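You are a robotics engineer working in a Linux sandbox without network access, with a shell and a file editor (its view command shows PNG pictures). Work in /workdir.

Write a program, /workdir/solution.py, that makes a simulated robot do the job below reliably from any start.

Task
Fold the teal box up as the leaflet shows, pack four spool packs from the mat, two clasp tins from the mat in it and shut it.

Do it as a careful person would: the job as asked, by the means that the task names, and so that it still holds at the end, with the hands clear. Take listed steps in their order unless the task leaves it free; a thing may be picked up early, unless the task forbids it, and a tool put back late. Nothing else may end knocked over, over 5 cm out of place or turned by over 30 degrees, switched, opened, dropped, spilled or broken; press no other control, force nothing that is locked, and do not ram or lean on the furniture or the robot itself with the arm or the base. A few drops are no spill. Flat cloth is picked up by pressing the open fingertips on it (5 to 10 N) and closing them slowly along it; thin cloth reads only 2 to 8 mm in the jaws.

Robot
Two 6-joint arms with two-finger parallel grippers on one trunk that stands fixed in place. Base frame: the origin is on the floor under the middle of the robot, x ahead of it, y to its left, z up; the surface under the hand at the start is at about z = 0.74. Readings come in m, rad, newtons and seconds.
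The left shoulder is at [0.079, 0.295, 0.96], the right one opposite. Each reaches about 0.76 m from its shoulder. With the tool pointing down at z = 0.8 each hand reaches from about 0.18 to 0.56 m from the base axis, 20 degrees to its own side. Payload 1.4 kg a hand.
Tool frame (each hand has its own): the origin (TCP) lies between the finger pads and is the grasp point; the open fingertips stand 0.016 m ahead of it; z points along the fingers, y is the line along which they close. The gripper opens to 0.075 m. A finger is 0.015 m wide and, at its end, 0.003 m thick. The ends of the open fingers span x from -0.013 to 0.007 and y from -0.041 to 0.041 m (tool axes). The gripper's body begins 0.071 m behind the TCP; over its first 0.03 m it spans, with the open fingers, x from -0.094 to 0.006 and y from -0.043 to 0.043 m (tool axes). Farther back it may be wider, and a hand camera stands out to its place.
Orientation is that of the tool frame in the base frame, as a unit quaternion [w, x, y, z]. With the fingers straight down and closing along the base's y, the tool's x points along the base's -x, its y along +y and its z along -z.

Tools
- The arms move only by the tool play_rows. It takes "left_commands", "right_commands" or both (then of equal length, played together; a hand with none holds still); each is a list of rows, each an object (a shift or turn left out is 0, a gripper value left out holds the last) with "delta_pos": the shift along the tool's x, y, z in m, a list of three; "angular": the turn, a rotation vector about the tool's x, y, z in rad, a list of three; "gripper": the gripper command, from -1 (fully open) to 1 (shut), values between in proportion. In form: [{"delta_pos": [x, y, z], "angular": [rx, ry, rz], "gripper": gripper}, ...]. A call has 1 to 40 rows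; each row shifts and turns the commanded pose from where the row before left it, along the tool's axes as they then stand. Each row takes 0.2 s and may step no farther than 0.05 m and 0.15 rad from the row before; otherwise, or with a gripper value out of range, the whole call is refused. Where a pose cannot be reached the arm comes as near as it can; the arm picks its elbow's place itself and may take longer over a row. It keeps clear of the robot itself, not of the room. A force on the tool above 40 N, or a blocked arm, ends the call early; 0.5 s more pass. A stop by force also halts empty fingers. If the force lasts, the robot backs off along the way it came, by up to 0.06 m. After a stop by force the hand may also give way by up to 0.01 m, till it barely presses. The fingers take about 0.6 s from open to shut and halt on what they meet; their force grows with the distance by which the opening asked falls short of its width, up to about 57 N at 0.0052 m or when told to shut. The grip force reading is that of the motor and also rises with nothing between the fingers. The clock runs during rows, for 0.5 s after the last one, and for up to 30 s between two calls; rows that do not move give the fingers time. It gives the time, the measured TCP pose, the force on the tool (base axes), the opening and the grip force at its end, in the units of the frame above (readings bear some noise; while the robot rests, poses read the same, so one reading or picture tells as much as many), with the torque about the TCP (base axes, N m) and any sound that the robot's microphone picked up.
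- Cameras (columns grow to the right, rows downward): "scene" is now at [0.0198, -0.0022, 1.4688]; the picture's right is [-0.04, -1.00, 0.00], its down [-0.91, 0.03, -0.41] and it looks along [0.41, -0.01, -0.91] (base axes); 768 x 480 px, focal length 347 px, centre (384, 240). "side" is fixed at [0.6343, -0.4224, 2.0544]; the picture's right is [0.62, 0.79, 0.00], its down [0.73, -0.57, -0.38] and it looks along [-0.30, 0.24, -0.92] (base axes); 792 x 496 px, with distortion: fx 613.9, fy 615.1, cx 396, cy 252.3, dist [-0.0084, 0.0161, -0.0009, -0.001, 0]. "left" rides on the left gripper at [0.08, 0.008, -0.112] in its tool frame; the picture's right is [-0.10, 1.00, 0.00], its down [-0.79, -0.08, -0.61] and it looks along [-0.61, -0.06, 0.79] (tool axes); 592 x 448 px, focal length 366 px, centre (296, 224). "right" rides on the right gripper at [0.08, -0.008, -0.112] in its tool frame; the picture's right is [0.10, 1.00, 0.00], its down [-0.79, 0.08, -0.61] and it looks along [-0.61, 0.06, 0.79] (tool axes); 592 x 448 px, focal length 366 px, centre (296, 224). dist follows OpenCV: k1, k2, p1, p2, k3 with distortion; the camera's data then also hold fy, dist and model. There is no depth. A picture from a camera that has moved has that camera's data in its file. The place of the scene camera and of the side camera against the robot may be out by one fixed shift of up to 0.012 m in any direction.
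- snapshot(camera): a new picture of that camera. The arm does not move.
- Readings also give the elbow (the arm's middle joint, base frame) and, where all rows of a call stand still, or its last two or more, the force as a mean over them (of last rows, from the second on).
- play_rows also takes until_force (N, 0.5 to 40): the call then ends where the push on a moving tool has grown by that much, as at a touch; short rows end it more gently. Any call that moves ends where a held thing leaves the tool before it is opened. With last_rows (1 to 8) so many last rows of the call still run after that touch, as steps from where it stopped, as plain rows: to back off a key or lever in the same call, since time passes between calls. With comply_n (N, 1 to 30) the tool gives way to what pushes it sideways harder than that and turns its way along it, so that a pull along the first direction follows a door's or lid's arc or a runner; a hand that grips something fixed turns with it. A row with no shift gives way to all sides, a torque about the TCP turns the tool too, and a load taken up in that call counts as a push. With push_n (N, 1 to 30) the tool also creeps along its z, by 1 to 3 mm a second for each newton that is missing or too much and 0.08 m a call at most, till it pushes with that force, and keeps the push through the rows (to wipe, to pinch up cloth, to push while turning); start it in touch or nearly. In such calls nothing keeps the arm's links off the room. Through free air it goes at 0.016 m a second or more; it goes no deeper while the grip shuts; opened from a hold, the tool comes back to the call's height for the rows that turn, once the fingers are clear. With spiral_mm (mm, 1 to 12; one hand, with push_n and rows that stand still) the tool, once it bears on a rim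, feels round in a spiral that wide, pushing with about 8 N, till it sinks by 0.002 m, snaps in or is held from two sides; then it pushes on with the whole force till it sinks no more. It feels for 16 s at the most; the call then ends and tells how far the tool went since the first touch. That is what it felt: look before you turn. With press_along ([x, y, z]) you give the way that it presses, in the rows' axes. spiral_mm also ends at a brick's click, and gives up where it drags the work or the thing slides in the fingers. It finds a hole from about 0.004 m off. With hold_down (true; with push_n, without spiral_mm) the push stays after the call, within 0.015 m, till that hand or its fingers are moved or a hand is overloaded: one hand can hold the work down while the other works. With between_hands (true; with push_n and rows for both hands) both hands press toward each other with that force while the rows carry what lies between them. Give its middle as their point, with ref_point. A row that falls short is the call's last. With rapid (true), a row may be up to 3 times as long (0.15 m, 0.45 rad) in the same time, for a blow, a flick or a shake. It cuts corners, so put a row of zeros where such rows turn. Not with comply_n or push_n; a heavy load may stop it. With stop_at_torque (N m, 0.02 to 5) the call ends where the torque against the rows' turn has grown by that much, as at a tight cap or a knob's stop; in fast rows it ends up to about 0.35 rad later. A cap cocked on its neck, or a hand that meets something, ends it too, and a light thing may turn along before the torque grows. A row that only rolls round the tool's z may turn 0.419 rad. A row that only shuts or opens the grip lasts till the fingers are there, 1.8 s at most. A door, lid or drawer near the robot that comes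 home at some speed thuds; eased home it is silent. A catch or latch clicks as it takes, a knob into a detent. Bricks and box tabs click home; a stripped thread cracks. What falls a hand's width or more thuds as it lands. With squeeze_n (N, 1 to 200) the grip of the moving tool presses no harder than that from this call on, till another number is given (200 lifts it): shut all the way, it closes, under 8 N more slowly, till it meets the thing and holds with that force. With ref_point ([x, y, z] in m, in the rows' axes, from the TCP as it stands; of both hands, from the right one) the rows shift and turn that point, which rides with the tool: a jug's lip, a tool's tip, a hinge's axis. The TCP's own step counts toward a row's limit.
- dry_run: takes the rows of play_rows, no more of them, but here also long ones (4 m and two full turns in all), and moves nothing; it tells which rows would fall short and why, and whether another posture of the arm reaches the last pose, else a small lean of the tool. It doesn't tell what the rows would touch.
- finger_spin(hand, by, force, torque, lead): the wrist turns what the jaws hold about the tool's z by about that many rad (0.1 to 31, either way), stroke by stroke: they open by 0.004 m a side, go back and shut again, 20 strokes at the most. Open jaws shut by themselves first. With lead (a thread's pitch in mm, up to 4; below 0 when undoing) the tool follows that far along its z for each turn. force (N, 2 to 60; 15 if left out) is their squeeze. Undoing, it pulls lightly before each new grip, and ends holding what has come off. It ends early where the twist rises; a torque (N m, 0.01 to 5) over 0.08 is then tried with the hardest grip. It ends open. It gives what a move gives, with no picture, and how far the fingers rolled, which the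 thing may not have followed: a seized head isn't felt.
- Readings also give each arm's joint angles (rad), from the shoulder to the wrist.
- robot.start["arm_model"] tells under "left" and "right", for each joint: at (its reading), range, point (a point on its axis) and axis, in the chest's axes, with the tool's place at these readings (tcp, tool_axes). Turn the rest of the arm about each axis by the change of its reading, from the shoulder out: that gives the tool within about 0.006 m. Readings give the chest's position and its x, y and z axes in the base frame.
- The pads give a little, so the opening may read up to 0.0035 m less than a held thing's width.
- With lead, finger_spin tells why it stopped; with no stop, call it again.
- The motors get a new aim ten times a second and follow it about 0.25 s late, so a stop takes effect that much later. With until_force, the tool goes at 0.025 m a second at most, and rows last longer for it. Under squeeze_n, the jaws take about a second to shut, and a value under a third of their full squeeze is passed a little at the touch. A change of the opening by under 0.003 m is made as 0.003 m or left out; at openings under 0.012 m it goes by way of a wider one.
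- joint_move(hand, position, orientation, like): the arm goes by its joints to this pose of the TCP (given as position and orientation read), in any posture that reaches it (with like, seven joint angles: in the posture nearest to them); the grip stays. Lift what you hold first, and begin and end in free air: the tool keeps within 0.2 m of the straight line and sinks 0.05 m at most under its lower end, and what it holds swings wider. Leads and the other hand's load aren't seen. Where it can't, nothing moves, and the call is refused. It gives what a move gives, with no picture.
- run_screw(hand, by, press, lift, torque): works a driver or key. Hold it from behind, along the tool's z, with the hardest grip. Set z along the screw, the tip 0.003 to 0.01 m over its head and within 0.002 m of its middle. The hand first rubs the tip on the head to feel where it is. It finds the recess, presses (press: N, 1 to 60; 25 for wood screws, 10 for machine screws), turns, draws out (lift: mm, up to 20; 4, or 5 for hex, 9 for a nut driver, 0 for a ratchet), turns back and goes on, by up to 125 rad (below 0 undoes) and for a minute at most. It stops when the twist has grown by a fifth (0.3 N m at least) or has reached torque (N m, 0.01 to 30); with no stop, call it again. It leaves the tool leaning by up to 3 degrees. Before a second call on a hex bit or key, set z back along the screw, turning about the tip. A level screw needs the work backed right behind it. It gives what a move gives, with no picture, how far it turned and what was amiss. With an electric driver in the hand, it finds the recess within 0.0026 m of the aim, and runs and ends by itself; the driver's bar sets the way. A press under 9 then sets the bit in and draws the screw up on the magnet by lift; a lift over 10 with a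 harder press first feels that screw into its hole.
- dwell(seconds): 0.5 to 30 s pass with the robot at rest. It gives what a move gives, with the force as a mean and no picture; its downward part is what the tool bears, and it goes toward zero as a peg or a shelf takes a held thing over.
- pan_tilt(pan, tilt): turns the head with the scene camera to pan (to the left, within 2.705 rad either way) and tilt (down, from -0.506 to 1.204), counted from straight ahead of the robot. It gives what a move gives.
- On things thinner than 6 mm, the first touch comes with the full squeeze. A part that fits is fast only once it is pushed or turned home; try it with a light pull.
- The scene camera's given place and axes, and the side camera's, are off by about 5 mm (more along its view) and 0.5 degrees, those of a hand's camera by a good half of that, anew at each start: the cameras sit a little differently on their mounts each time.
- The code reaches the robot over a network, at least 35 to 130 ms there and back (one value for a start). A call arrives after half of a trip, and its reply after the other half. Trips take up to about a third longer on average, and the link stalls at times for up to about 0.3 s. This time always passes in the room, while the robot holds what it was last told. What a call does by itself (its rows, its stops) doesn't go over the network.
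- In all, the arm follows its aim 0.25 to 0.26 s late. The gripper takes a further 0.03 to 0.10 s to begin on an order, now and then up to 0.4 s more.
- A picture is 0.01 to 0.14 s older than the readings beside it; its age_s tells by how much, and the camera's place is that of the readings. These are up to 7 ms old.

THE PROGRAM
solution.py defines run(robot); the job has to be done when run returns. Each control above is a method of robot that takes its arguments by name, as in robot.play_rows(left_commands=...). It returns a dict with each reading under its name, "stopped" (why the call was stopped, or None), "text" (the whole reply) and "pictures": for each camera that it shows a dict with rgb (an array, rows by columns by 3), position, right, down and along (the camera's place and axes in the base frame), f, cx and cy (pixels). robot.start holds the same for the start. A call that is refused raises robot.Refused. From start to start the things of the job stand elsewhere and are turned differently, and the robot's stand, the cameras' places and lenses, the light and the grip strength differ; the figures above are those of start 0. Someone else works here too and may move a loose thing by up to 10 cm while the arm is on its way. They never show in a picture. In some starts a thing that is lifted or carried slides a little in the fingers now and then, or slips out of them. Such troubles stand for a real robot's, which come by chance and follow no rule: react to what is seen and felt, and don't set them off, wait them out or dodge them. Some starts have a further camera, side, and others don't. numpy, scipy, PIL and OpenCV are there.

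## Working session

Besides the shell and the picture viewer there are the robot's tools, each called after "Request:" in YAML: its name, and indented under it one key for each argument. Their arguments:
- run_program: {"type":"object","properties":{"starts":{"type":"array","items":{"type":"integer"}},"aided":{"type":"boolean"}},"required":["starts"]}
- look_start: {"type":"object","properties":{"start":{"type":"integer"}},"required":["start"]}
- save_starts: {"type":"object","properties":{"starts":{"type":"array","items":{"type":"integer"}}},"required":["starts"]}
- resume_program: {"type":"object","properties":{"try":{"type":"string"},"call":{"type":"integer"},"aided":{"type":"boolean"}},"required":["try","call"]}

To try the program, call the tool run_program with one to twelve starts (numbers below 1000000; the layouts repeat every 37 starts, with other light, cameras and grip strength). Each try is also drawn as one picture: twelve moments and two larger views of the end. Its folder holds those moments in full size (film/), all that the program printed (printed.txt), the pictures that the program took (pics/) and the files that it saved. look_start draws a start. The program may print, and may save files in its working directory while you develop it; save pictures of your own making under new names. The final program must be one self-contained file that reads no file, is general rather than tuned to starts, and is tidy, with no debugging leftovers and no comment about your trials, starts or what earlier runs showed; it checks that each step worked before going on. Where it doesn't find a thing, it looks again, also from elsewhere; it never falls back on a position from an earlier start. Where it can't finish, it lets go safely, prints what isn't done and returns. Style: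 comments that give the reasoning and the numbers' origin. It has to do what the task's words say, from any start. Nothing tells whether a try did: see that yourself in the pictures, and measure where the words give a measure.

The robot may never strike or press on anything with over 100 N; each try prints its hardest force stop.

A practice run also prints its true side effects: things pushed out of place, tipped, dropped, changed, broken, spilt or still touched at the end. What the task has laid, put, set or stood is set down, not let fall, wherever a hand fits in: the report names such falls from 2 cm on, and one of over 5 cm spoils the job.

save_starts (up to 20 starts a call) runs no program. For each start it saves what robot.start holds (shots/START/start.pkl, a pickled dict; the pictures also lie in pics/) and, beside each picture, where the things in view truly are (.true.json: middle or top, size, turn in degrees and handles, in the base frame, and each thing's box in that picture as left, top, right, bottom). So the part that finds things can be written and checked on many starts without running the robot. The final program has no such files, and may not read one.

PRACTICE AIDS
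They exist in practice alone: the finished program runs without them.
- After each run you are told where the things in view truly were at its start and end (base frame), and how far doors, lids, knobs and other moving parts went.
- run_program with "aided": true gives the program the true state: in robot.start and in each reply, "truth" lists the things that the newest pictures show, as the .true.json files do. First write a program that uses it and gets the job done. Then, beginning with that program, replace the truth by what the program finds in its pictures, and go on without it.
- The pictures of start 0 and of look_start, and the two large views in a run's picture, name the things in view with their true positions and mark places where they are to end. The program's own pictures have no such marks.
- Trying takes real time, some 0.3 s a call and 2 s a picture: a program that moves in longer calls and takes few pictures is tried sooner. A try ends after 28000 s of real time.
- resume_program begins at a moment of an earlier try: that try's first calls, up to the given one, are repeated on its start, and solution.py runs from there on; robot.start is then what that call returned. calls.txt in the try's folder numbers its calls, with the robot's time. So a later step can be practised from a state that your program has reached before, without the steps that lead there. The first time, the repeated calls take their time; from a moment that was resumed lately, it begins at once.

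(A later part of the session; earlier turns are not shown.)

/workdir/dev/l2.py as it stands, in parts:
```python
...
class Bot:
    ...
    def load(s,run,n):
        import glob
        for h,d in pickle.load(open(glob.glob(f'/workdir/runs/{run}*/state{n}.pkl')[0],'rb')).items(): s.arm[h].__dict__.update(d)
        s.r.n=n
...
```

```bash
cd /workdir; ls; ls dev; cat mk.sh
```

```text
dev
mk.sh
pics
runs
shots
solution.py
start0
view
base0.py
e1.py
e10.py
e11.py
e12.py
e13.py
e14.py
e15.py
e16.py
e17.py
e18.py
e19.py
e2.py
e20.py
e21.py
e3.py
e4.py
e5.py
e6.py
e7.py
e8.py
e9.py
f1.py
f2.py
f3.py
geo.py
k0.py
kin.py
l1.py
l2.py
m0.py
mock.py
mon.py
rect.py
summ.py
t0.py
t1.py
t10.py
t11.py
t12.py
t13.py
t2.py
t3.py
t4.py
t5.py
t6.py
t7.py
t8.py
t9.py
#!/bin/bash
# mk.sh start files...
s=$1; shift; cd /workdir; cat $(for f in "$@"; do echo dev/$f.py; done) > solution.py && python3 dev/mock.py $s | tail -${T:-2}
```

```bash
cd /workdir/dev; cat k0.py l2.py f3.py e20.py
```

```text
import numpy as np, cv2, pickle, time
from scipy.spatial.transform import Rotation as Rot
D=np.radians
def quat_R(q): return Rot.from_quat([q[1], q[2], q[3], q[0]]).as_matrix()
def Rx(a): c,s=np.cos(a),np.sin(a); return np.array([[1,0,0],[0,c,-s],[0,s,c]])
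def Ry(a): c,s=np.cos(a),np.sin(a); return np.array([[c,0,s],[0,1,0],[-s,0,c]])
def Rz(a): c,s=np.cos(a),np.sin(a); return np.array([[c,-s,0],[s,c,0],[0,0,1]])
def rotvec(R): return Rot.from_matrix(R).as_rotvec()
def expm(v): return Rot.from_rotvec(v).as_matrix()
DOWN = np.array([[-1.,0,0],[0,1,0],[0,0,-1]])
BASE={'left':np.array([0.06,0.3,0.96]),'right':np.array([0.06,-0.3,0.96])}
TOOL0=np.array([[0,0,1.],[0,1,0],[-1,0,0]])
QLO=np.array([-2.58,-1.535,0.035-np.pi/2,-1.535,-1.535,-2.059]); QHI=np.array([2.58,2.059,3.054-np.pi/2,1.535,1.535,2.059])
def fk(h,q,full=False):
    R1=Rz(q[0]); p2=BASE[h]+R1@[0.02,0,0]; R2=R1@Ry(q[1]); p3=p2+R2@[0,0,0.264]
    R3=R2@Ry(q[2]); p4=p3+R3@[0.245,0,0.06]; R4=R3@Ry(q[3]); p5=p4+R4@[0.074,0,0]
    R5=R4@Rz(q[4]); R6=R5@Rx(q[5]); p=p5+R6@[0.1663,0,-0.044]
    if full: return p,R6@TOOL0,np.array([BASE[h],p2,p3,p4,p5,p5]),np.array([R1[:,2],R1[:,1],R1[:,1],R1[:,1],R4[:,2],R5[:,0]])
    return p,R6@TOOL0
def jac(h,q):
    p,R,P,A=fk(h,q,True); return np.vstack([np.cross(A,p-P).T,A.T])
L2=np.hypot(0.245,0.06); A2=np.arctan2(0.06,0.245)
def ik(h,p,R):
    w=p-R@[0.044,0,0.1663]-BASE[h]; q1=np.arctan2(w[1],w[0]); M=Rz(-q1)@R@TOOL0.T
    z=M[:,0]; q5=np.arcsin(np.clip(z[1],-1,1)); pitch=np.arctan2(-z[2],z[0])
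    if pitch<-np.pi/2: pitch+=2*np.pi
    N=Rz(-q5)@Ry(-pitch)@M; q6=np.arctan2(N[2,1],N[1,1])
    r=np.hypot(w[0],w[1])-0.02-0.074*np.cos(pitch); zz=w[2]+0.074*np.sin(pitch); d=np.hypot(r,zz)
    c=(0.264**2+d*d-L2*L2)/(2*0.264*d)
    if abs(c)>1: return None
    q2=np.arctan2(r,zz)-np.arccos(c)
    er,ez=r-0.264*np.sin(q2),zz-0.264*np.cos(q2); f=np.arctan2(-ez,er)+A2
    return np.array([q1,q2,f-q2,pitch-f,q5,q6])
def qread(h,r):
    a=r[h+'_joint angles']; s=1 if h=='right' else -1
    return np.array([s*a[0],a[1],a[3]-np.pi/2,a[4],-s*(a[5]-np.pi/2),s*a[6]])

FRIC=np.array([0.0085,0.022,0.020,0.021,0.020,0.014])
MR={'left':expm([-0.4966,-0.5472,1.6017]),'right':expm([-0.5334,-0.4836,1.4156])}
MT={'left':np.array([0.08,0.0078,-0.1115]),'right':np.array([0.08,-0.0078,-0.1115])}
SAG=np.array([0,0.0015,0.0005,0.009,0.009,0]); LASH=np.array([0.003,0.0005,0,0.001,0.001,0]); FLEX=np.array([0,0,0.001,0.008,0.010,0.010]); UP=np.array([0,0,1.])
KP=np.array([80,80,80,10,10,10.]); TIP=0.016; ZT=0.74
def gtorque(h,q):
    p,R,P,A=fk(h,q,True)
    com=np.array([(P[1]+P[2])/2,(P[2]+P[3])/2,(P[3]+P[4])/2,P[4],P[4]+R[:,2]*0.07]); m=np.array([1.2,0.9,0.45,0.4,0.7])*9.8
    out=np.zeros(6)
    for j in range(6):
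        k=max(0,j-1); d=(m[k:,None]*(com[k:]-P[j])).sum(0); out[j]=A[j,1]*d[0]-A[j,0]*d[1]
    return out
class Arm:
    def __init__(s,h,r):
        s.h=h; s.dq=np.zeros(6); s.shift=np.zeros(3); s.mr=np.zeros(3); s.mt=np.zeros(3); s.dir=np.zeros(6); s.bias=np.zeros(6); s.wr=np.zeros(6)
        s.read(r); s.cmd=(np.array(r[h+'_position']),quat_R(r[h+'_orientation'])); s.qdes=s.q.copy(); s.qcmd=s.q.copy(); s.gap=s.gap_now
        s.goal=s.pose()
    def read(s,r):
        h=s.h; s.q=qread(h,r); s.gap_now=r[h+'_finger_gap']; s.F=np.array(r[h+'_wrist_force']); s.gf=r[h+'_gripper_force']
        for _ in range(1):
            p,R=fk(h,s.q); J=jac(h,s.q); e=np.r_[np.array(r[h+'_position'])-p,rotvec(quat_R(r[h+'_orientation'])@R.T)]
            W=1/np.array([1e-4]*3+[1e-3]*3)**2; s.q=s.q+np.linalg.solve(J.T@(J*W[:,None])+np.eye(6)/5e-4**2,J.T@(W*e))
    def actual(s,q):
        q=q+s.dq+SAG*gtorque(s.h,q); J=jac(s.h,q)
        return q+J.T@np.linalg.solve(J@J.T+np.eye(6)*1e-4,np.r_[s.shift,0,0,0])
    def true_of(s,q,d=0):
        p,R=fk(s.h,s.actual(q)); return p+R[:,2]*TIP,R
    def pose(s):
        e=s.qcmd-s.q; return s.true_of(s.q-LASH*np.tanh(e/0.005)-FLEX*KP*e)
    def solve(s,p,R):
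        q=ik(s.h,p-s.shift-R[:,2]*TIP,R)
        if q is None: return None
        q=q-s.dq; q=q-SAG*gtorque(s.h,q)
        for _ in range(2):
            p1,R1=s.true_of(q); w=rotvec(R@R1.T); q=q+np.linalg.solve(jac(s.h,q+s.dq),np.r_[p-p1-np.cross(w,R[:,2]*TIP),w])
        return q if q[2]>-0.92 and (q>QLO).all() and (q<QHI).all() else None
    def row(s,q,gap,wr=None):
        if wr is not None: s.wr=wr
        push=0
        if s.wr.any():
            qa=s.actual(q); R=fk(s.h,qa)[1]; push=jac(s.h,qa).T@np.r_[s.wr[:3],s.wr[3:]+np.cross(R[:,2]*TIP,s.wr[:3])]*(1/KP+FLEX)
            tw=jac(s.h,q)@push; push=push*min(1,0.07/np.linalg.norm(tw[:3]),0.24/np.linalg.norm(tw[3:]))
        s.dir=np.clip(s.dir+(q-s.qdes)/0.003,-1,1); s.qdes=q
        s.qcmd=np.clip(q+(FRIC*(1+FLEX*KP)+LASH)*s.dir+s.bias+push,QLO,QHI); p,R=fk(s.h,s.qcmd); p0,R0=s.cmd
        d=R0.T@(p-p0); a=rotvec(R0.T@R); k=min(1,0.0495/(np.linalg.norm(d)+1e-9),0.148/(np.linalg.norm(a)+1e-9))
        d,a=d*k,a*k; s.cmd=(p0+R0@d,R0@expm(a)); s.gap=gap
        return {'delta_pos':d.tolist(),'angular':a.tolist(),'gripper':float(np.clip(1-2*gap/0.075,-1,1))}
LOG=[]
class Count:
    def __init__(s,r): s.__dict__.update(r=r,n=0)
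    def __getattr__(s,k):
        def f(**kw): s.n+=1; return getattr(s.r,k)(**kw)
        return f
class Bot:
    def __init__(s,robot):
        s.r=Count(robot); s.last=robot.start; s.arm={h:Arm(h,robot.start) for h in('left','right')}; s.L=s.arm['left']; s.R=s.arm['right']
    @property
    def n(s): return s.r.n
    def save(s): pickle.dump({h:A.__dict__ for h,A in s.arm.items()},open(f'state{s.n}.pkl','wb'))
    def load(s,run,n):
        import glob
        for h,d in pickle.load(open(glob.glob(f'/workdir/runs/{run}*/state{n}.pkl')[0],'rb')).items(): s.arm[h].__dict__.update(d)
        s.r.n=n
    def play(s,Q,**kw):
        n=max(len(v) for v in Q.values()); i0=0
        while i0<n:
            a={h+'_commands':[s.arm[h].row(*v[min(i,len(v)-1)]) for i in range(i0,min(n,i0+40))] for h,v in Q.items()}
            s.last=r=s.r.play_rows(**a,**kw)
            for A in s.arm.values(): A.read(r)
            odd=[(k,v) for k,v in r.items() if k not in KNOWN and 'allow a turn' not in k and not k.startswith(('left_','right_'))]
            if r['stopped'] or odd: print('   !',s.n,str(r['stopped'] or odd)[:90])
            if r['stopped'] or any('reach' in k for k,v in odd):
                for h,A in s.arm.items():
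                    if h in Q: A.cmd=fk(h,A.q); A.qcmd=A.q.copy()
                if 'held thing' in str(r['stopped']): i0+=int(r['stopped'].split()[3]); continue
                for h in Q:
                    A=s.arm[h]; A.qdes=A.q.copy(); A.goal=A.pose(); A.dir[:]=0; A.wr=np.zeros(6)
                raise RuntimeError('stopped')
            i0+=40
        s.save(); return True
    def line(s,h,pts,v=0.015,w=0.09,gv=0.006):
        A=s.arm[h]; p0,R0=A.goal; g0=A.gap; w0=A.wr; out=[]
        for t in pts:
            p,R=np.array(t[0],float),t[1]; g=t[2] if len(t)>2 else g0; a=rotvec(R0.T@R); w1=np.r_[t[3],0,0,0][:6] if len(t)>3 else np.zeros(6)
            n=max(1,int(np.ceil(max(np.linalg.norm(w1[:3]-w0[:3])/3,np.linalg.norm(p-p0)/v,np.linalg.norm(a)/w,abs(g-g0)/gv)-1e-6)))
            for i in range(1,n+1):
                q=A.solve(p0+(p-p0)*i/n,R0@expm(a*i/n))
                if q is None or (q<QLO).any() or (q>QHI).any(): raise RuntimeError(f'unreachable {h} {p} {q}')
                out.append((q,g0+(g-g0)*i/n,w0+(w1-w0)*i/n))
            p0,R0,g0,w0=p,R,g,w1
        A.goal=(p0,R0); return out
    def go(s,left=None,right=None,v=0.015,w=0.09,gv=0.006,**kw):
        Q={h:s.line(h,t if isinstance(t,list) else [t],v,w,gv) for h,t in(('left',left),('right',right)) if t is not None}
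        return s.play({h:x+[x[-1]] for h,x in Q.items()},**kw)
    def jgo(s,left=None,right=None):
        Q={}
        for h,t in(('left',left),('right',right)):
            if t is None: continue
            A=s.arm[h]; q=t if isinstance(t,np.ndarray) else A.solve(np.array(t[0],float),t[1]); g=t[2] if not isinstance(t,np.ndarray) and len(t)>2 else A.gap
            if q is None or (q<QLO).any() or (q>QHI).any(): raise RuntimeError(f'unreachable {h} {t} {q}')
            tw=jac(h,(q+A.qdes)/2)@(q-A.qdes); n=int(max(np.linalg.norm(tw[:3])/0.025,np.linalg.norm(tw[3:])/0.09))+3
            Q[h]=[(A.qdes+(q-A.qdes)*min(1,i/(n-1)),g,np.zeros(6)) for i in range(1,n+1)]; A.goal=A.true_of(q,0*q); A.bias[:]=0
        return s.play(Q)
    def trim(s,*hs,n=2):
        for _ in range(n):
            Q={}
            for h in hs:
                A=s.arm[h]; e=A.qdes+LASH*A.dir-A.q; use=np.abs(e)>np.array([.001,.0012,.0012,.003,.003,.005])
                if not use.any(): continue
                A.bias+=np.where(use,e,0); A.dir=np.where(use,np.sign(e),A.dir); Q[h]=[(A.qdes,A.gap)]*2
            if Q: s.play(Q)
    def snap(s,c): return s.r.snapshot(camera=c)['pictures'][c]
    def truth(s):
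        T={t['name'][9:]:t for t in s.last.get('truth',[]) if t['name'].startswith('teal box')}
        b=T.get('',{}); B=true_frame(s) if b else None
        return (f"[{B.o[0]*1000:.0f} {B.o[1]*1000:.0f} {np.degrees(B.a):.0f}] "+(f"tilt{b.get('tilt')} " if b.get('tilt') else '') if b else '')+' '.join(f"{''.join(w[0] for w in k.split())}={t['now']:.0f}" for k,t in sorted(T.items()) if 'now' in t and abs(t['now'])>1.5)
    def say(s,tag,h):
        A=s.arm[h]; p,R=A.pose(); print(s.n,tag,'e',((p-A.goal[0])*1000).round().astype(int),'g%.1f/%.0f'%(A.gap_now*1000,A.gf),'F',A.F.round().astype(int),s.truth())
KNOWN={'arm_model','stops so far','stopped','text','clock','chest position','chest axes','head pan, tilt','truth','pictures'}
PARK={'left':np.array([0.6,0.1,0,1.4,0,0]),'right':np.array([-0.7,0.1,0,1.4,0,0])}
def cal9(b):
    b.R.dq=D([0.28,-1.52,0.1,-5.94,0.32,-2.74]); b.R.shift=np.array([-24.05,0,-0.4])/1000; b.R.mr=D([-0.43,0.13,0.16]); b.R.mt=np.array([-0.2,-2.8,-0.3])/1000
    b.L.dq=D([0.61,-0.95,-0.19,0.18,-1.88,-5.81]); b.L.shift=np.array([-1.3,5.2,-1.7])/1000; b.L.mr=D([-0.05,0.01,-0.08]); b.L.mt=np.array([-2.85,1,1.1])/1000
    for A in b.arm.values(): A.goal=A.pose()
def tool(z,x):
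    z=np.array(z,float); z/=np.linalg.norm(z); x=np.array(x,float); x-=z*(x@z); x/=np.linalg.norm(x); return np.array([x,np.cross(z,x),z]).T
class Frame:
    def __init__(s,x,y,a): s.o=np.array([x,y,ZT]); s.a=a; s.R=Rz(a); s.u,s.v,s.z=s.R.T
    def p(s,u,v,z): return s.o+s.R@[u,v,z]
def true_frame(b):
    t=[t for t in b.last['truth'] if t['name']=='teal box'][0]; return Frame(t['centre'][0],t['centre'][1],D(t['yaw']%360-180))
def ang(b,name): return ([t['now'] for t in b.last['truth'] if t['name']=='teal box '+name]+[0])[0]
def lean(h,p,tilt,roll=0):
    az=np.arctan2(p[1]-BASE[h][1],p[0]-BASE[h][0]); return Rz(az)@Ry(-D(tilt))@DOWN@Rz(D(roll))
OPEN=0.078
class Crease:
    def __init__(s,o,e,x,L,lean=0,dmax=0.065):
        s.dmax=dmax
        s.o,s.e,s.L=np.array(o),np.array(e),L; s.a=np.cross(e,UP); s.R0=tool(-UP,x); s.sy=np.sign(s.R0[:,1]@e); s.R0=s.R0@Ry(D(lean))
    def at(s,d,t,g,N=0,dz=0,cmd=None,k=1,H=0):
        """inner tip d inside the hinge, tilt t (deg), true gap g"""
        R=expm(s.a*D(t))@s.R0; half=R[:,1]*s.sy*g/2; F=-UP*N-s.e*H
        return (s.o-s.e*d+UP*(0.003+dz+0.002*max(0,np.sin(D(t))))+half,R,max(0,(g if cmd is None else cmd)-0.003),np.r_[F,np.cross(-half*k,F)])
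    def tip(s,A):
        p,R=A.pose(); g=A.gap_now+0.003; q=p-R[:,1]*s.sy*g/2-s.o
        return -q@s.e,q[2],np.degrees(np.arctan2(R[:,1]@UP*s.sy,R[:,1]@s.e*s.sy)),g
    def roll(s,d,th0,tmax):
        """(angle, tilt, gap) along which the outer pad carries the panel without sliding"""
        def rel(r,th): a=D(th); return r*np.cos(a)+0.0015*np.sin(a)+d,r*np.sin(a)-0.0015*np.cos(a)-0.0015
        x,z=rel(s.L,th0); over=max(0,z+0.044*x); out=[]; r=None
        for th in np.arange(th0,186,1.):
            x,z=rel(s.L if r is None else r,th); t=np.degrees(np.arctan2(z,x)); g=np.hypot(x,z)
            if r is None:
                t-=np.degrees(np.arcsin(min(1,over/g)))
                if t>tmax:
                    if th-tmax<62 and over<0.029: break
                    t=tmax; over=z*np.cos(D(t))-x*np.sin(D(t))
                g=np.sqrt(max(0,g*g-over**2))
                if th-t>=90: r=s.L-over
            out.append((th,t,g))
        return np.array(out)
def tell(b,C,tag,h):
    A=b.arm[h]; d,z,t,g=C.tip(A); print(b.n,tag,'d%.0f z%.0f t%.1f g%.1f/%.0f Fz%.0f'%(d*1000,z*1000,t,g*1000,A.gf,A.F[2]),b.truth())
def most(A,C,t1):
    while t1>0 and any(A.solve(*C.at(d,t1+2,g)[:2]) is None for d in(0.005,0.035) for g in(0.02,0.06)): t1-=2
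    return t1
def stroke(b,h,C,th0,goal,tmax,first=False,N=16,H=4,hold=3.0):
    A=b.arm[h]; go=lambda x,**kw: b.go(**{h:x},**kw); t0,z=-2.5,-0.005; flat=th0<3
    out=C.L*np.cos(D(th0))+0.0015*np.sin(D(th0)); d=min(OPEN-(0.009 if flat else 0.005)-out,0.018 if flat else C.dmax)
    g0=min(OPEN,d+out+0.009)
    if first: b.jgo(**{h:C.at(d,t0,g0,0,0.025+C.L*np.sin(D(th0)))})
    go(C.at(d,t0,g0,0,0.007),v=0.01,gv=0.012); e1=C.tip(A)[0]-d
    go([C.at(d-e1,t0,g0,0,z),C.at(d-e1,t0,g0,N,z,k=0.6)],v=0.008); d=C.tip(A)[0]; g=d+out
    go([C.at(d,t0,g,N,z,k=0.8,H=2)]+[C.at(d,t0,g,N,z,cmd=g-0.010,H=2)]*2,gv=0.004,squeeze_n=9); tell(b,C,'shut(d%.0f)'%(d*1000),h)
    d,_,_,g=C.tip(A); de=g-out
    if th0>28: de=min(d,g-0.005); th0=np.degrees(np.arccos(min(1,(g-de-0.001)/C.L)))
    P=C.roll(de,th0,tmax); P=P[P[:,0]<=(38 if flat else goal)]; last=P[-1,0]>=goal-1 and goal>100
    n=int(max(abs(P[-1,1]-t0)/5,(P[-1,0]-th0)/9))+1; W=P[np.linspace(0,len(P)-1,n+1).astype(int)[1:]]
    W=[C.at(d,t,g,N,z,cmd=g-(0.005 if th-t<75 else 0.001),H=H if th<110 else H+2,k=1 if th<110 else 0) for th,t,g in W]
    go(W+[W[-1]]*(0 if flat else int(hold/0.2)),gv=1,w=0.11,squeeze_n=20 if last else 10); tell(b,C,' top(%.0f,%.0f,%.0f)'%tuple(P[-1]*[1,1,1000]),h)
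    A.gap=A.gap_now; th,t,g=P[-1]
    go([C.at(d,t*0.8,min(OPEN,g+0.025),N/2,z),C.at(d,0,OPEN,3,z/2),C.at(d,0,OPEN,0,0.004)],gv=0.012,w=0.14,squeeze_n=200); tell(b,C,'   off',h)
    return th
def fold(b,h,mk,goal,want,tcap=40,truth=None):
    A=b.arm[h]; tmax=most(A,mk(),tcap); print('tmax',tmax); th0=truth() if truth else 0
    for k in range(7):
        if th0>=want: break
        top=stroke(b,h,mk(),th0,goal,tmax,first=k==0); th0=truth() if truth else 0.6*top if top>38 else 6
    p,R=A.goal; b.go(**{h:(p+UP*0.07,R)},v=0.025)
def start(robot):
    np.set_printoptions(precision=4,suppress=True,linewidth=200)
    b=Bot(robot); cal9(b); b.jgo(left=PARK['left'],right=PARK['right']); b.r.pan_tilt(pan=-0.2,tilt=1.152); b.snap('scene'); b.jgo(right=PARK['right']); return b
def carry(b,h,B,T,side=-1,v=0.0,wall=81,xs=-1):
    A=b.arm[h]
    def at(F,z,g):
        e=F.u*side; w=e*np.cos(D(wall))+UP*np.sin(D(wall)); return (F.p(0.0965*side,v,0.0015)+w*z,tool(-w,F.v*xs),g)
    b.jgo(**{h:at(B,0.075,0.05)}); b.go(**{h:[at(B,0.022,0.05),at(B,0.022,0)]},gv=0.012,squeeze_n=25)
    b.go(**{h:at(T,0.022,0)},v=0.012,w=0.05); b.go(**{h:[at(T,0.022,0.04),at(T,0.075,0.04)]},gv=0.012,squeeze_n=200); b.say('carried',h)
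    if type(b.r.r).__name__=='Mock': b.r.r.place(T)
def run(robot):
    np.set_printoptions(precision=4,suppress=True,linewidth=200)
    b=Bot(robot); cal9(b); mock=type(robot).__name__=='Mock'
    if mock: b=start(robot)
    else: b.load('037',4)
    def near(): B=true_frame(b); return Crease(B.p(-0.0965,0.0,0),-B.u,-B.v,0.053)
    def far(): B=true_frame(b); return Crease(B.p(0.0965,-0.05,0),B.u,B.v,0.053)
    fold(b,'right',near,138,72,truth=None if mock else lambda:ang(b,'right side'))
    B=true_frame(b); carry(b,'right',B,Frame(0.35,-0.15,0),wall=ang(b,'right side') or 80)
    fold(b,'right',far,138,72,truth=None if mock else lambda:ang(b,'left side'))
```

Request:
resume_program:
  try: "037_start9"
  call: 4
  aided: true

```text
start 9: the program crashed; ended at 66 s after 24 calls; force stops 1, the hardest at 40 N; side effects: order box is still touched; order box right side is still touched; picture: runs/040_start9/film.png
truly, at the start (base frame, m): teal box middle [0.397, -0.143, 0.741], turned -173.0 degrees; spool pack middle [0.456, 0.171, 0.759], turned -85.0 degrees; teal box inside top [0.397, -0.145, 0.743], turned -173.0 degrees; spool pack middle [0.368, 0.173, 0.759], turned -96.0 degrees; spool pack middle [0.371, 0.267, 0.759], turned -87.0 degrees; spool pack middle [0.459, 0.265, 0.759], turned -93.0 degrees; clasp tin middle [0.544, 0.169, 0.756], turned -91.0 degrees; clasp tin middle [0.547, 0.263, 0.756], turned -91.0 degrees; teal box right front ear middle [0.262, -0.046, 0.741], turned to -0.0 degrees (shut 90.0, open 0.0); teal box wall top middle [0.38, -0.001, 0.741], turned to -0.0 degrees (shut 90.0, open 0.0); teal box front wall middle [0.384, -0.03, 0.741], turned to -0.0 degrees (shut 90.0, open 0.0); teal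 box inner wall middle [0.377, 0.028, 0.741], turned to -0.0 degrees (shut 90.0, open 0.0); teal box right side middle [0.275, -0.157, 0.741], turned to 0.0 degrees (shut 90.0, open 0.0); mat middle [0.457, 0.218, 0.742], turned -91.0 degrees; teal box right back ear middle [0.288, -0.269, 0.741], turned to 0.0 degrees (shut 90.0, open 0.0); teal box left front ear middle [0.506, -0.017, 0.741], turned to -0.0 degrees (shut 90.0, open 0.0)
truly, at the end (base frame, m): teal box middle [0.388, -0.143, 0.741], turned -173.0 degrees; spool pack middle [0.456, 0.171, 0.759], turned -85.0 degrees; teal box inside top [0.388, -0.145, 0.743], turned -173.0 degrees; spool pack middle [0.368, 0.173, 0.759], turned -96.0 degrees; spool pack middle [0.371, 0.267, 0.759], turned -87.0 degrees; spool pack middle [0.459, 0.265, 0.759], turned -93.0 degrees; clasp tin middle [0.544, 0.169, 0.756], turned -91.0 degrees; clasp tin middle [0.547, 0.263, 0.756], turned -91.0 degrees; teal box right side middle [0.273, -0.158, 0.76], turned to 42.6 degrees (shut 90.0, open 0.0); teal box right back ear middle [0.287, -0.269, 0.759], turned to 0.1 degrees (shut 90.0, open 0.0); teal box right front ear middle [0.259, -0.046, 0.759], turned to -0.0 degrees (shut 90.0, open 0.0); teal box back wall middle [0.402, -0.256, 0.742], turned to 0.1 degrees (shut 90.0, open 0.0); teal box front wall middle [0.374, -0.031, 0.742], turned to 0.2 degrees (shut 90.0, open 0.0); teal box wall top middle [0.37, -0.001, 0.742], turned to -0.0 degrees (shut 90.0, open 0.0); teal box inner wall middle [0.367, 0.028, 0.742], turned to -0.0 degrees (shut 90.0, open 0.0); teal box right lid wing middle [0.304, -0.38, 0.742], turned to 0.1 degrees (shut 90.0, open 0.0)
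truly, parts that move: teal box right front ear turns from 90 (shut) to 0 (open) degrees: -0 at the start, -0 to -0 on the way, -0 at the end; teal box wall top turns from 90 (shut) to 0 (open) degrees: -0 at the start, -0 to -0 on the way, -0 at the end; teal box front wall turns from 90 (shut) to 0 (open) degrees: -0 at the start, -0 to 0.2 on the way, 0.2 at the end; teal box inner wall turns from 90 (shut) to 0 (open) degrees: -0 at the start, -0 to -0 on the way, -0 at the end; teal box right side turns from 90 (shut) to 0 (open) degrees: 0 at the start, 0 to 74.5 on the way, 42.6 at the end; teal box right back ear turns from 90 (shut) to 0 (open) degrees: 0 at the start, 0 to 0.1 on the way, 0.1 at the end; teal box left front ear turns from 90 (shut) to 0 (open) degrees: -0 at the start, -0 to -0 on the way, -0 at the end; teal box right lid wing turns from 90 (shut) to 0 (open) degrees: 0 at the start, 0 to 0.1 on the way, 0.1 at the end
tmax 32
8 shut(d11) d11 z4 t-1.8 g71.4/6 Fz24 [396 -143 7] 
9  top(38,26,68) d8 z4 t26.1 g61.7/0 Fz19 [396 -143 7] 
10    off d10 z7 t0.4 g77.8/0 Fz-5 [394 -143 7] 
13 shut(d16) d14 z3 t-1.9 g68.1/6 Fz23 [394 -143 7] 
14  top(37,27,65) d11 z4 t27.3 g64.6/7 Fz20 [394 -143 7] rs=36
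15    off d12 z7 t0.8 g77.6/0 Fz-4 [391 -143 7] rs=12
18 shut(d19) d15 z4 t-2.0 g70.3/11 Fz21 [388 -143 7] rs=12
19  top(58,32,63) d9 z4 t33.2 g58.7/4 Fz17 [392 -143 7] rs=52
20    off d13 z8 t0.4 g78.0/0 Fz-4 [392 -143 7] rs=25
23 shut(d20) d18 z4 t-1.8 g72.7/6 Fz26 [389 -143 7] rs=25
24  top(77,32,58) d14 z5 t32.6 g53.4/4 Fz17 [391 -143 7] rs=74
25    off d17 z8 t0.4 g78.0/0 Fz-4 [390 -143 7] rs=39
   ! 28 stopped in row 6 (right hand): the force on the tool passed its limit at 40 N (the reading
Traceback (most recent call last):
  File "solution.py", line 244, in run
    fold(b,'right',near,138,72,truth=None if mock else lambda:ang(b,'right side'))
    ~~~~^^^^^^^^^^^^^^^^^^^^^^^^^^^^^^^^^^^^^^^^^^^^^^^^^^^^^^^^^^^^^^^^^^^^^^^^^^
  File "solution.py", line 225, in fold
    top=stroke(b,h,mk(),th0,goal,tmax,first=k==0); th0=truth() if truth else 0.6*top if top>38 else 6
  File "solution.py", line 211, in stroke
    go([C.at(d,t0,g,N,z,k=0.8,H=2)]+[C.at(d,t0,g,N,z,cmd=g-0.010,H=2)]*2,gv=0.004,squeeze_n=9); tell(b,C,'shut(d%.0f)'%(d*1000),h)
    ~~^^^^^^^^^^^^^^^^^^^^^^^^^^^^^^^^^^^^^^^^^^^^^^^^^^^^^^^^^^^^^^^^^^^^^^^^^^^^^^^^^^^^^^^^
  File "solution.py", line 205, in <lambda>
    A=b.arm[h]; go=lambda x,**kw: b.go(**{h:x},**kw); t0,z=-2.5,-0.005; flat=th0<3
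                                  ~~~~^^^^^^^^^^^^^^
  File "solution.py", line 131, in go
    return s.play({h:x+[x[-1]] for h,x in Q.items()},**kw)
           ~~~~~~^^^^^^^^^^^^^^^^^^^^^^^^^^^^^^^^^^^^^^^^^
  File "solution.py", line 115, in play
    raise RuntimeError('stopped')
RuntimeError: stopped
```

```bash
cd /workdir; ls runs/040_start9 | head -30; sed -n 24,29p runs/040_start9/calls.txt | cut -c1-400; python3 - <<'E'
import pickle,glob,numpy as np
np.set_printoptions(precision=3,suppress=True,linewidth=200)
for n in range(6,28):
    try: d=pickle.load(open(f'runs/040_start9/state{n}.pkl','rb'))['right']
    except Exception as e: continue
    print(n,d['F'],round(np.linalg.norm(d['F'])),d['dir'].round(1),(d['qcmd']-d['q'])*np.array([80,80,80,10,10,10]),d['q'])
E
cat dev/mock.py; nproc
```

```text
calls.txt
film
film.png
printed.txt
solution.py
state10.pkl
state11.pkl
state12.pkl
state13.pkl
state14.pkl
state15.pkl
state16.pkl
state17.pkl
state18.pkl
state19.pkl
state20.pkl
state21.pkl
state22.pkl
state23.pkl
state24.pkl
state25.pkl
state26.pkl
state27.pkl
state5.pkl
state6.pkl
state7.pkl
state8.pkl
state9.pkl
24 58.5 s play_rows
25 60.9 s play_rows
26 62.1 s play_rows
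27 64.5 s play_rows
28 66.2 s play_rows
6 [0.  0.3 3.6] 4 [ 1.  1.  1. -1. -1. -1.] [ 0.367  1.33   0.802 -0.153 -0.105 -0.092] [ 0.685  0.459  0.691  0.511 -0.041 -0.969]
7 [-7.1  0.2 27. ] 28 [-0.8  1.  -0.2 -1.  -0.9 -1. ] [-1.381  6.952  1.99  -0.59   0.809 -0.1  ] [ 0.681  0.487  0.679  0.518 -0.036 -0.97 ]
8 [-0.8  1.9 23.8] 24 [-0.3  0.1  0.7 -1.  -1.  -0.5] [-0.926  5.334  3.173 -0.857  0.673 -0.091] [ 0.679  0.482  0.678  0.511 -0.036 -0.972]
9 [-9.4 -2.8 19. ] 21 [-1.  1. -1.  1.  1. -1.] [-1.113  5.796 -1.22  -2.276  0.124 -0.727] [ 0.544  0.808  0.107  1.175  0.177 -1.126]
10 [ 2.4  1.8 -4.7] 6 [ 1.  -1.  -0.5  1.  -1.   1. ] [ 0.357 -2.082 -0.2    0.076 -0.165  0.124] [ 0.68   0.474  0.649  0.578 -0.012 -0.965]
11 [ 5.2  3.  -3. ] 7 [ 1. -1.  1. -1. -1.  1.] [ 0.385 -1.903  0.813 -0.206 -0.16   0.118] [ 0.691  0.449  0.702  0.512 -0.036 -0.953]
12 [-7.7 -0.2 24.1] 25 [-1.   1.  -1.  -1.  -0.9 -1. ] [-1.129  6.885  1.572 -0.634  0.787 -0.202] [ 0.679  0.485  0.672  0.519 -0.033 -0.956]
13 [-7.8 -0.8 22.7] 24 [-1.   0.7 -0.9 -0.8 -0.9 -1. ] [-1.167  5.922  1.348 -0.812  0.691 -0.223] [ 0.677  0.487  0.668  0.514 -0.035 -0.963]
14 [-9.6 -2.4 19.9] 22 [-1.  1. -1.  1.  1. -1.] [-1.218  5.882 -1.222 -2.441  0.082 -0.648] [ 0.543  0.821  0.087  1.202  0.183 -1.138]
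15 [ 2.6  1.5 -4.1] 5 [ 1.  -1.  -0.5  1.  -1.   1. ] [ 0.574 -2.136  0.054  0.009 -0.191  0.181] [ 0.678  0.475  0.646  0.585 -0.009 -0.969]
16 [ 5.7  2.6 -3.3] 7 [ 1. -1.  1. -1. -1.  1.] [ 0.782 -2.377  1.427 -0.256 -0.184  0.148] [ 0.684  0.459  0.686  0.52  -0.034 -0.958]
17 [-6.8  0.3 26.3] 27 [-0.9  1.  -0.4 -1.  -0.9 -0.9] [-0.998  6.897  2.384 -0.628  0.783 -0.147] [ 0.679  0.486  0.672  0.52  -0.033 -0.96 ]
18 [ 0.1  2.5 21.3] 21 [ 0.1 -0.3  1.  -1.  -1.   0.1] [-0.209  4.834  3.49  -0.771  0.651 -0.046] [ 0.68   0.476  0.686  0.504 -0.032 -0.962]
19 [-11.4  -2.5  16.7] 20 [-1.  1. -1.  1.  1. -1.] [-0.993  5.009 -1.469 -2.445 -0.029 -0.59 ] [ 0.525  0.911 -0.036  1.336  0.214 -1.175]
20 [ 2.3  0.5 -3.8] 4 [ 1.  -1.  -0.5  1.  -1.   1. ] [ 0.53  -1.335 -0.919  0.079 -0.147  0.146] [ 0.683  0.462  0.663  0.576 -0.014 -0.962]
21 [ 4.   4.5 -2.5] 7 [-0.4 -1.   0.8 -1.  -1.  -0.5] [-0.377 -1.862  1.242 -0.237 -0.15  -0.1  ] [ 0.674  0.463  0.666  0.525 -0.037 -0.965]
22 [-0.3  1.3 27.1] 27 [-0.8  1.   1.  -1.  -1.  -1. ] [-0.432  7.362  3.738 -0.535  0.794 -0.075] [ 0.668  0.485  0.677  0.515 -0.036 -0.972]
23 [-1.7  3.4 25.5] 26 [-0.6  0.5  1.  -0.9 -1.  -0.8] [-0.47   6.359  3.357 -0.789  0.652 -0.115] [ 0.669  0.483  0.675  0.512 -0.033 -0.974]
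24 [-10.2  -3.5  17.1] 20 [-1.  1. -1.  1.  1. -1.] [-0.917  5.204 -1.404 -2.441  0.013 -0.571] [ 0.519  0.925 -0.066  1.342  0.206 -1.18 ]
25 [ 2.4  1.5 -3.5] 5 [ 1.  -1.  -0.5  1.  -1.   1. ] [ 0.544 -1.702 -0.622  0.093 -0.162  0.15 ] [ 0.675  0.476  0.644  0.581 -0.012 -0.97 ]
26 [ 0.1  2.2 -3.6] 4 [-0.4 -1.  -0.3 -1.  -1.  -0.5] [-0.359 -2.086 -0.162 -0.219 -0.177 -0.126] [ 0.666  0.476  0.642  0.531 -0.034 -0.97 ]
27 [ 0.7  0.5 27.7] 28 [-0.2  1.   1.  -1.  -1.  -0.3] [ 0.122  7.341  3.866 -0.448  0.796  0.007] [ 0.663  0.494  0.661  0.513 -0.036 -0.976]
# kinematic stand-in for the robot: catches unreachable poses and typos before a real try
import sys,pickle,json,glob,copy,numpy as np
ns={}; exec(open('/workdir/dev/k0.py').read(),ns)
class Mock:
    class Refused(Exception): pass
    def __init__(s,n):
        s.start=pickle.load(open(f'/workdir/shots/{n}/start.pkl','rb')); th={}
        for f in glob.glob(f'/workdir/shots/{n}/pics/*.true.json'):
            for t in json.load(open(f))['things']: th[t['name'],tuple(t.get('centre',t.get('top',[])))]=t
        s.start['truth']=list(th.values()); s.r=dict(s.start); s.n=0; s.rows=0
        s.pose={h:[np.array(s.r[h+'_position']),ns['quat_R'](s.r[h+'_orientation'])] for h in('left','right')}
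    def play_rows(s,**kw):
        s.n+=1
        for h in('left','right'):
            for row in kw.get(h+'_commands') or []:
                p,R=s.pose[h]; s.pose[h]=[p+R@row['delta_pos'],R@ns['expm'](row['angular'])]; s.r[h+'_finger_gap']=(1-row['gripper'])*0.0375
            p,R=s.pose[h]; q=ns['ik'](h,p,R); k=1 if h=='right' else -1
            s.r[h+'_position']=p.tolist(); s.r[h+'_orientation']=np.roll(ns['Rot'].from_matrix(R).as_quat(),1).tolist()
            s.r[h+'_joint angles']=[k*q[0],q[1],0,q[2]+np.pi/2,q[3],-k*q[4]+np.pi/2,k*q[5]]
        s.r['stopped']=None; s.r['pictures']={}; return dict(s.r)
    def place(s,T):
        for t in s.start['truth']:
            if t['name']=='teal box': t['centre']=list(T.o); t['yaw']=np.degrees(T.a)+180
    def snapshot(s,camera): return {'pictures':s.start['pictures']}
    def pan_tilt(s,**k): return dict(s.r)
    def dwell(s,**k): return dict(s.r)
if __name__=='__main__':
    import runpy,os; os.makedirs('/tmp/mock',exist_ok=True); os.chdir('/tmp/mock')
    m=Mock(int(sys.argv[1])); G={}; exec(compile(open('/workdir/solution.py').read().replace('+s.bias+push','+s.bias').replace('FRIC=np.array(','FRIC=0*np.array('),'solution.py','exec'),G); G['run'](m); print('calls',m.n)
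2
```

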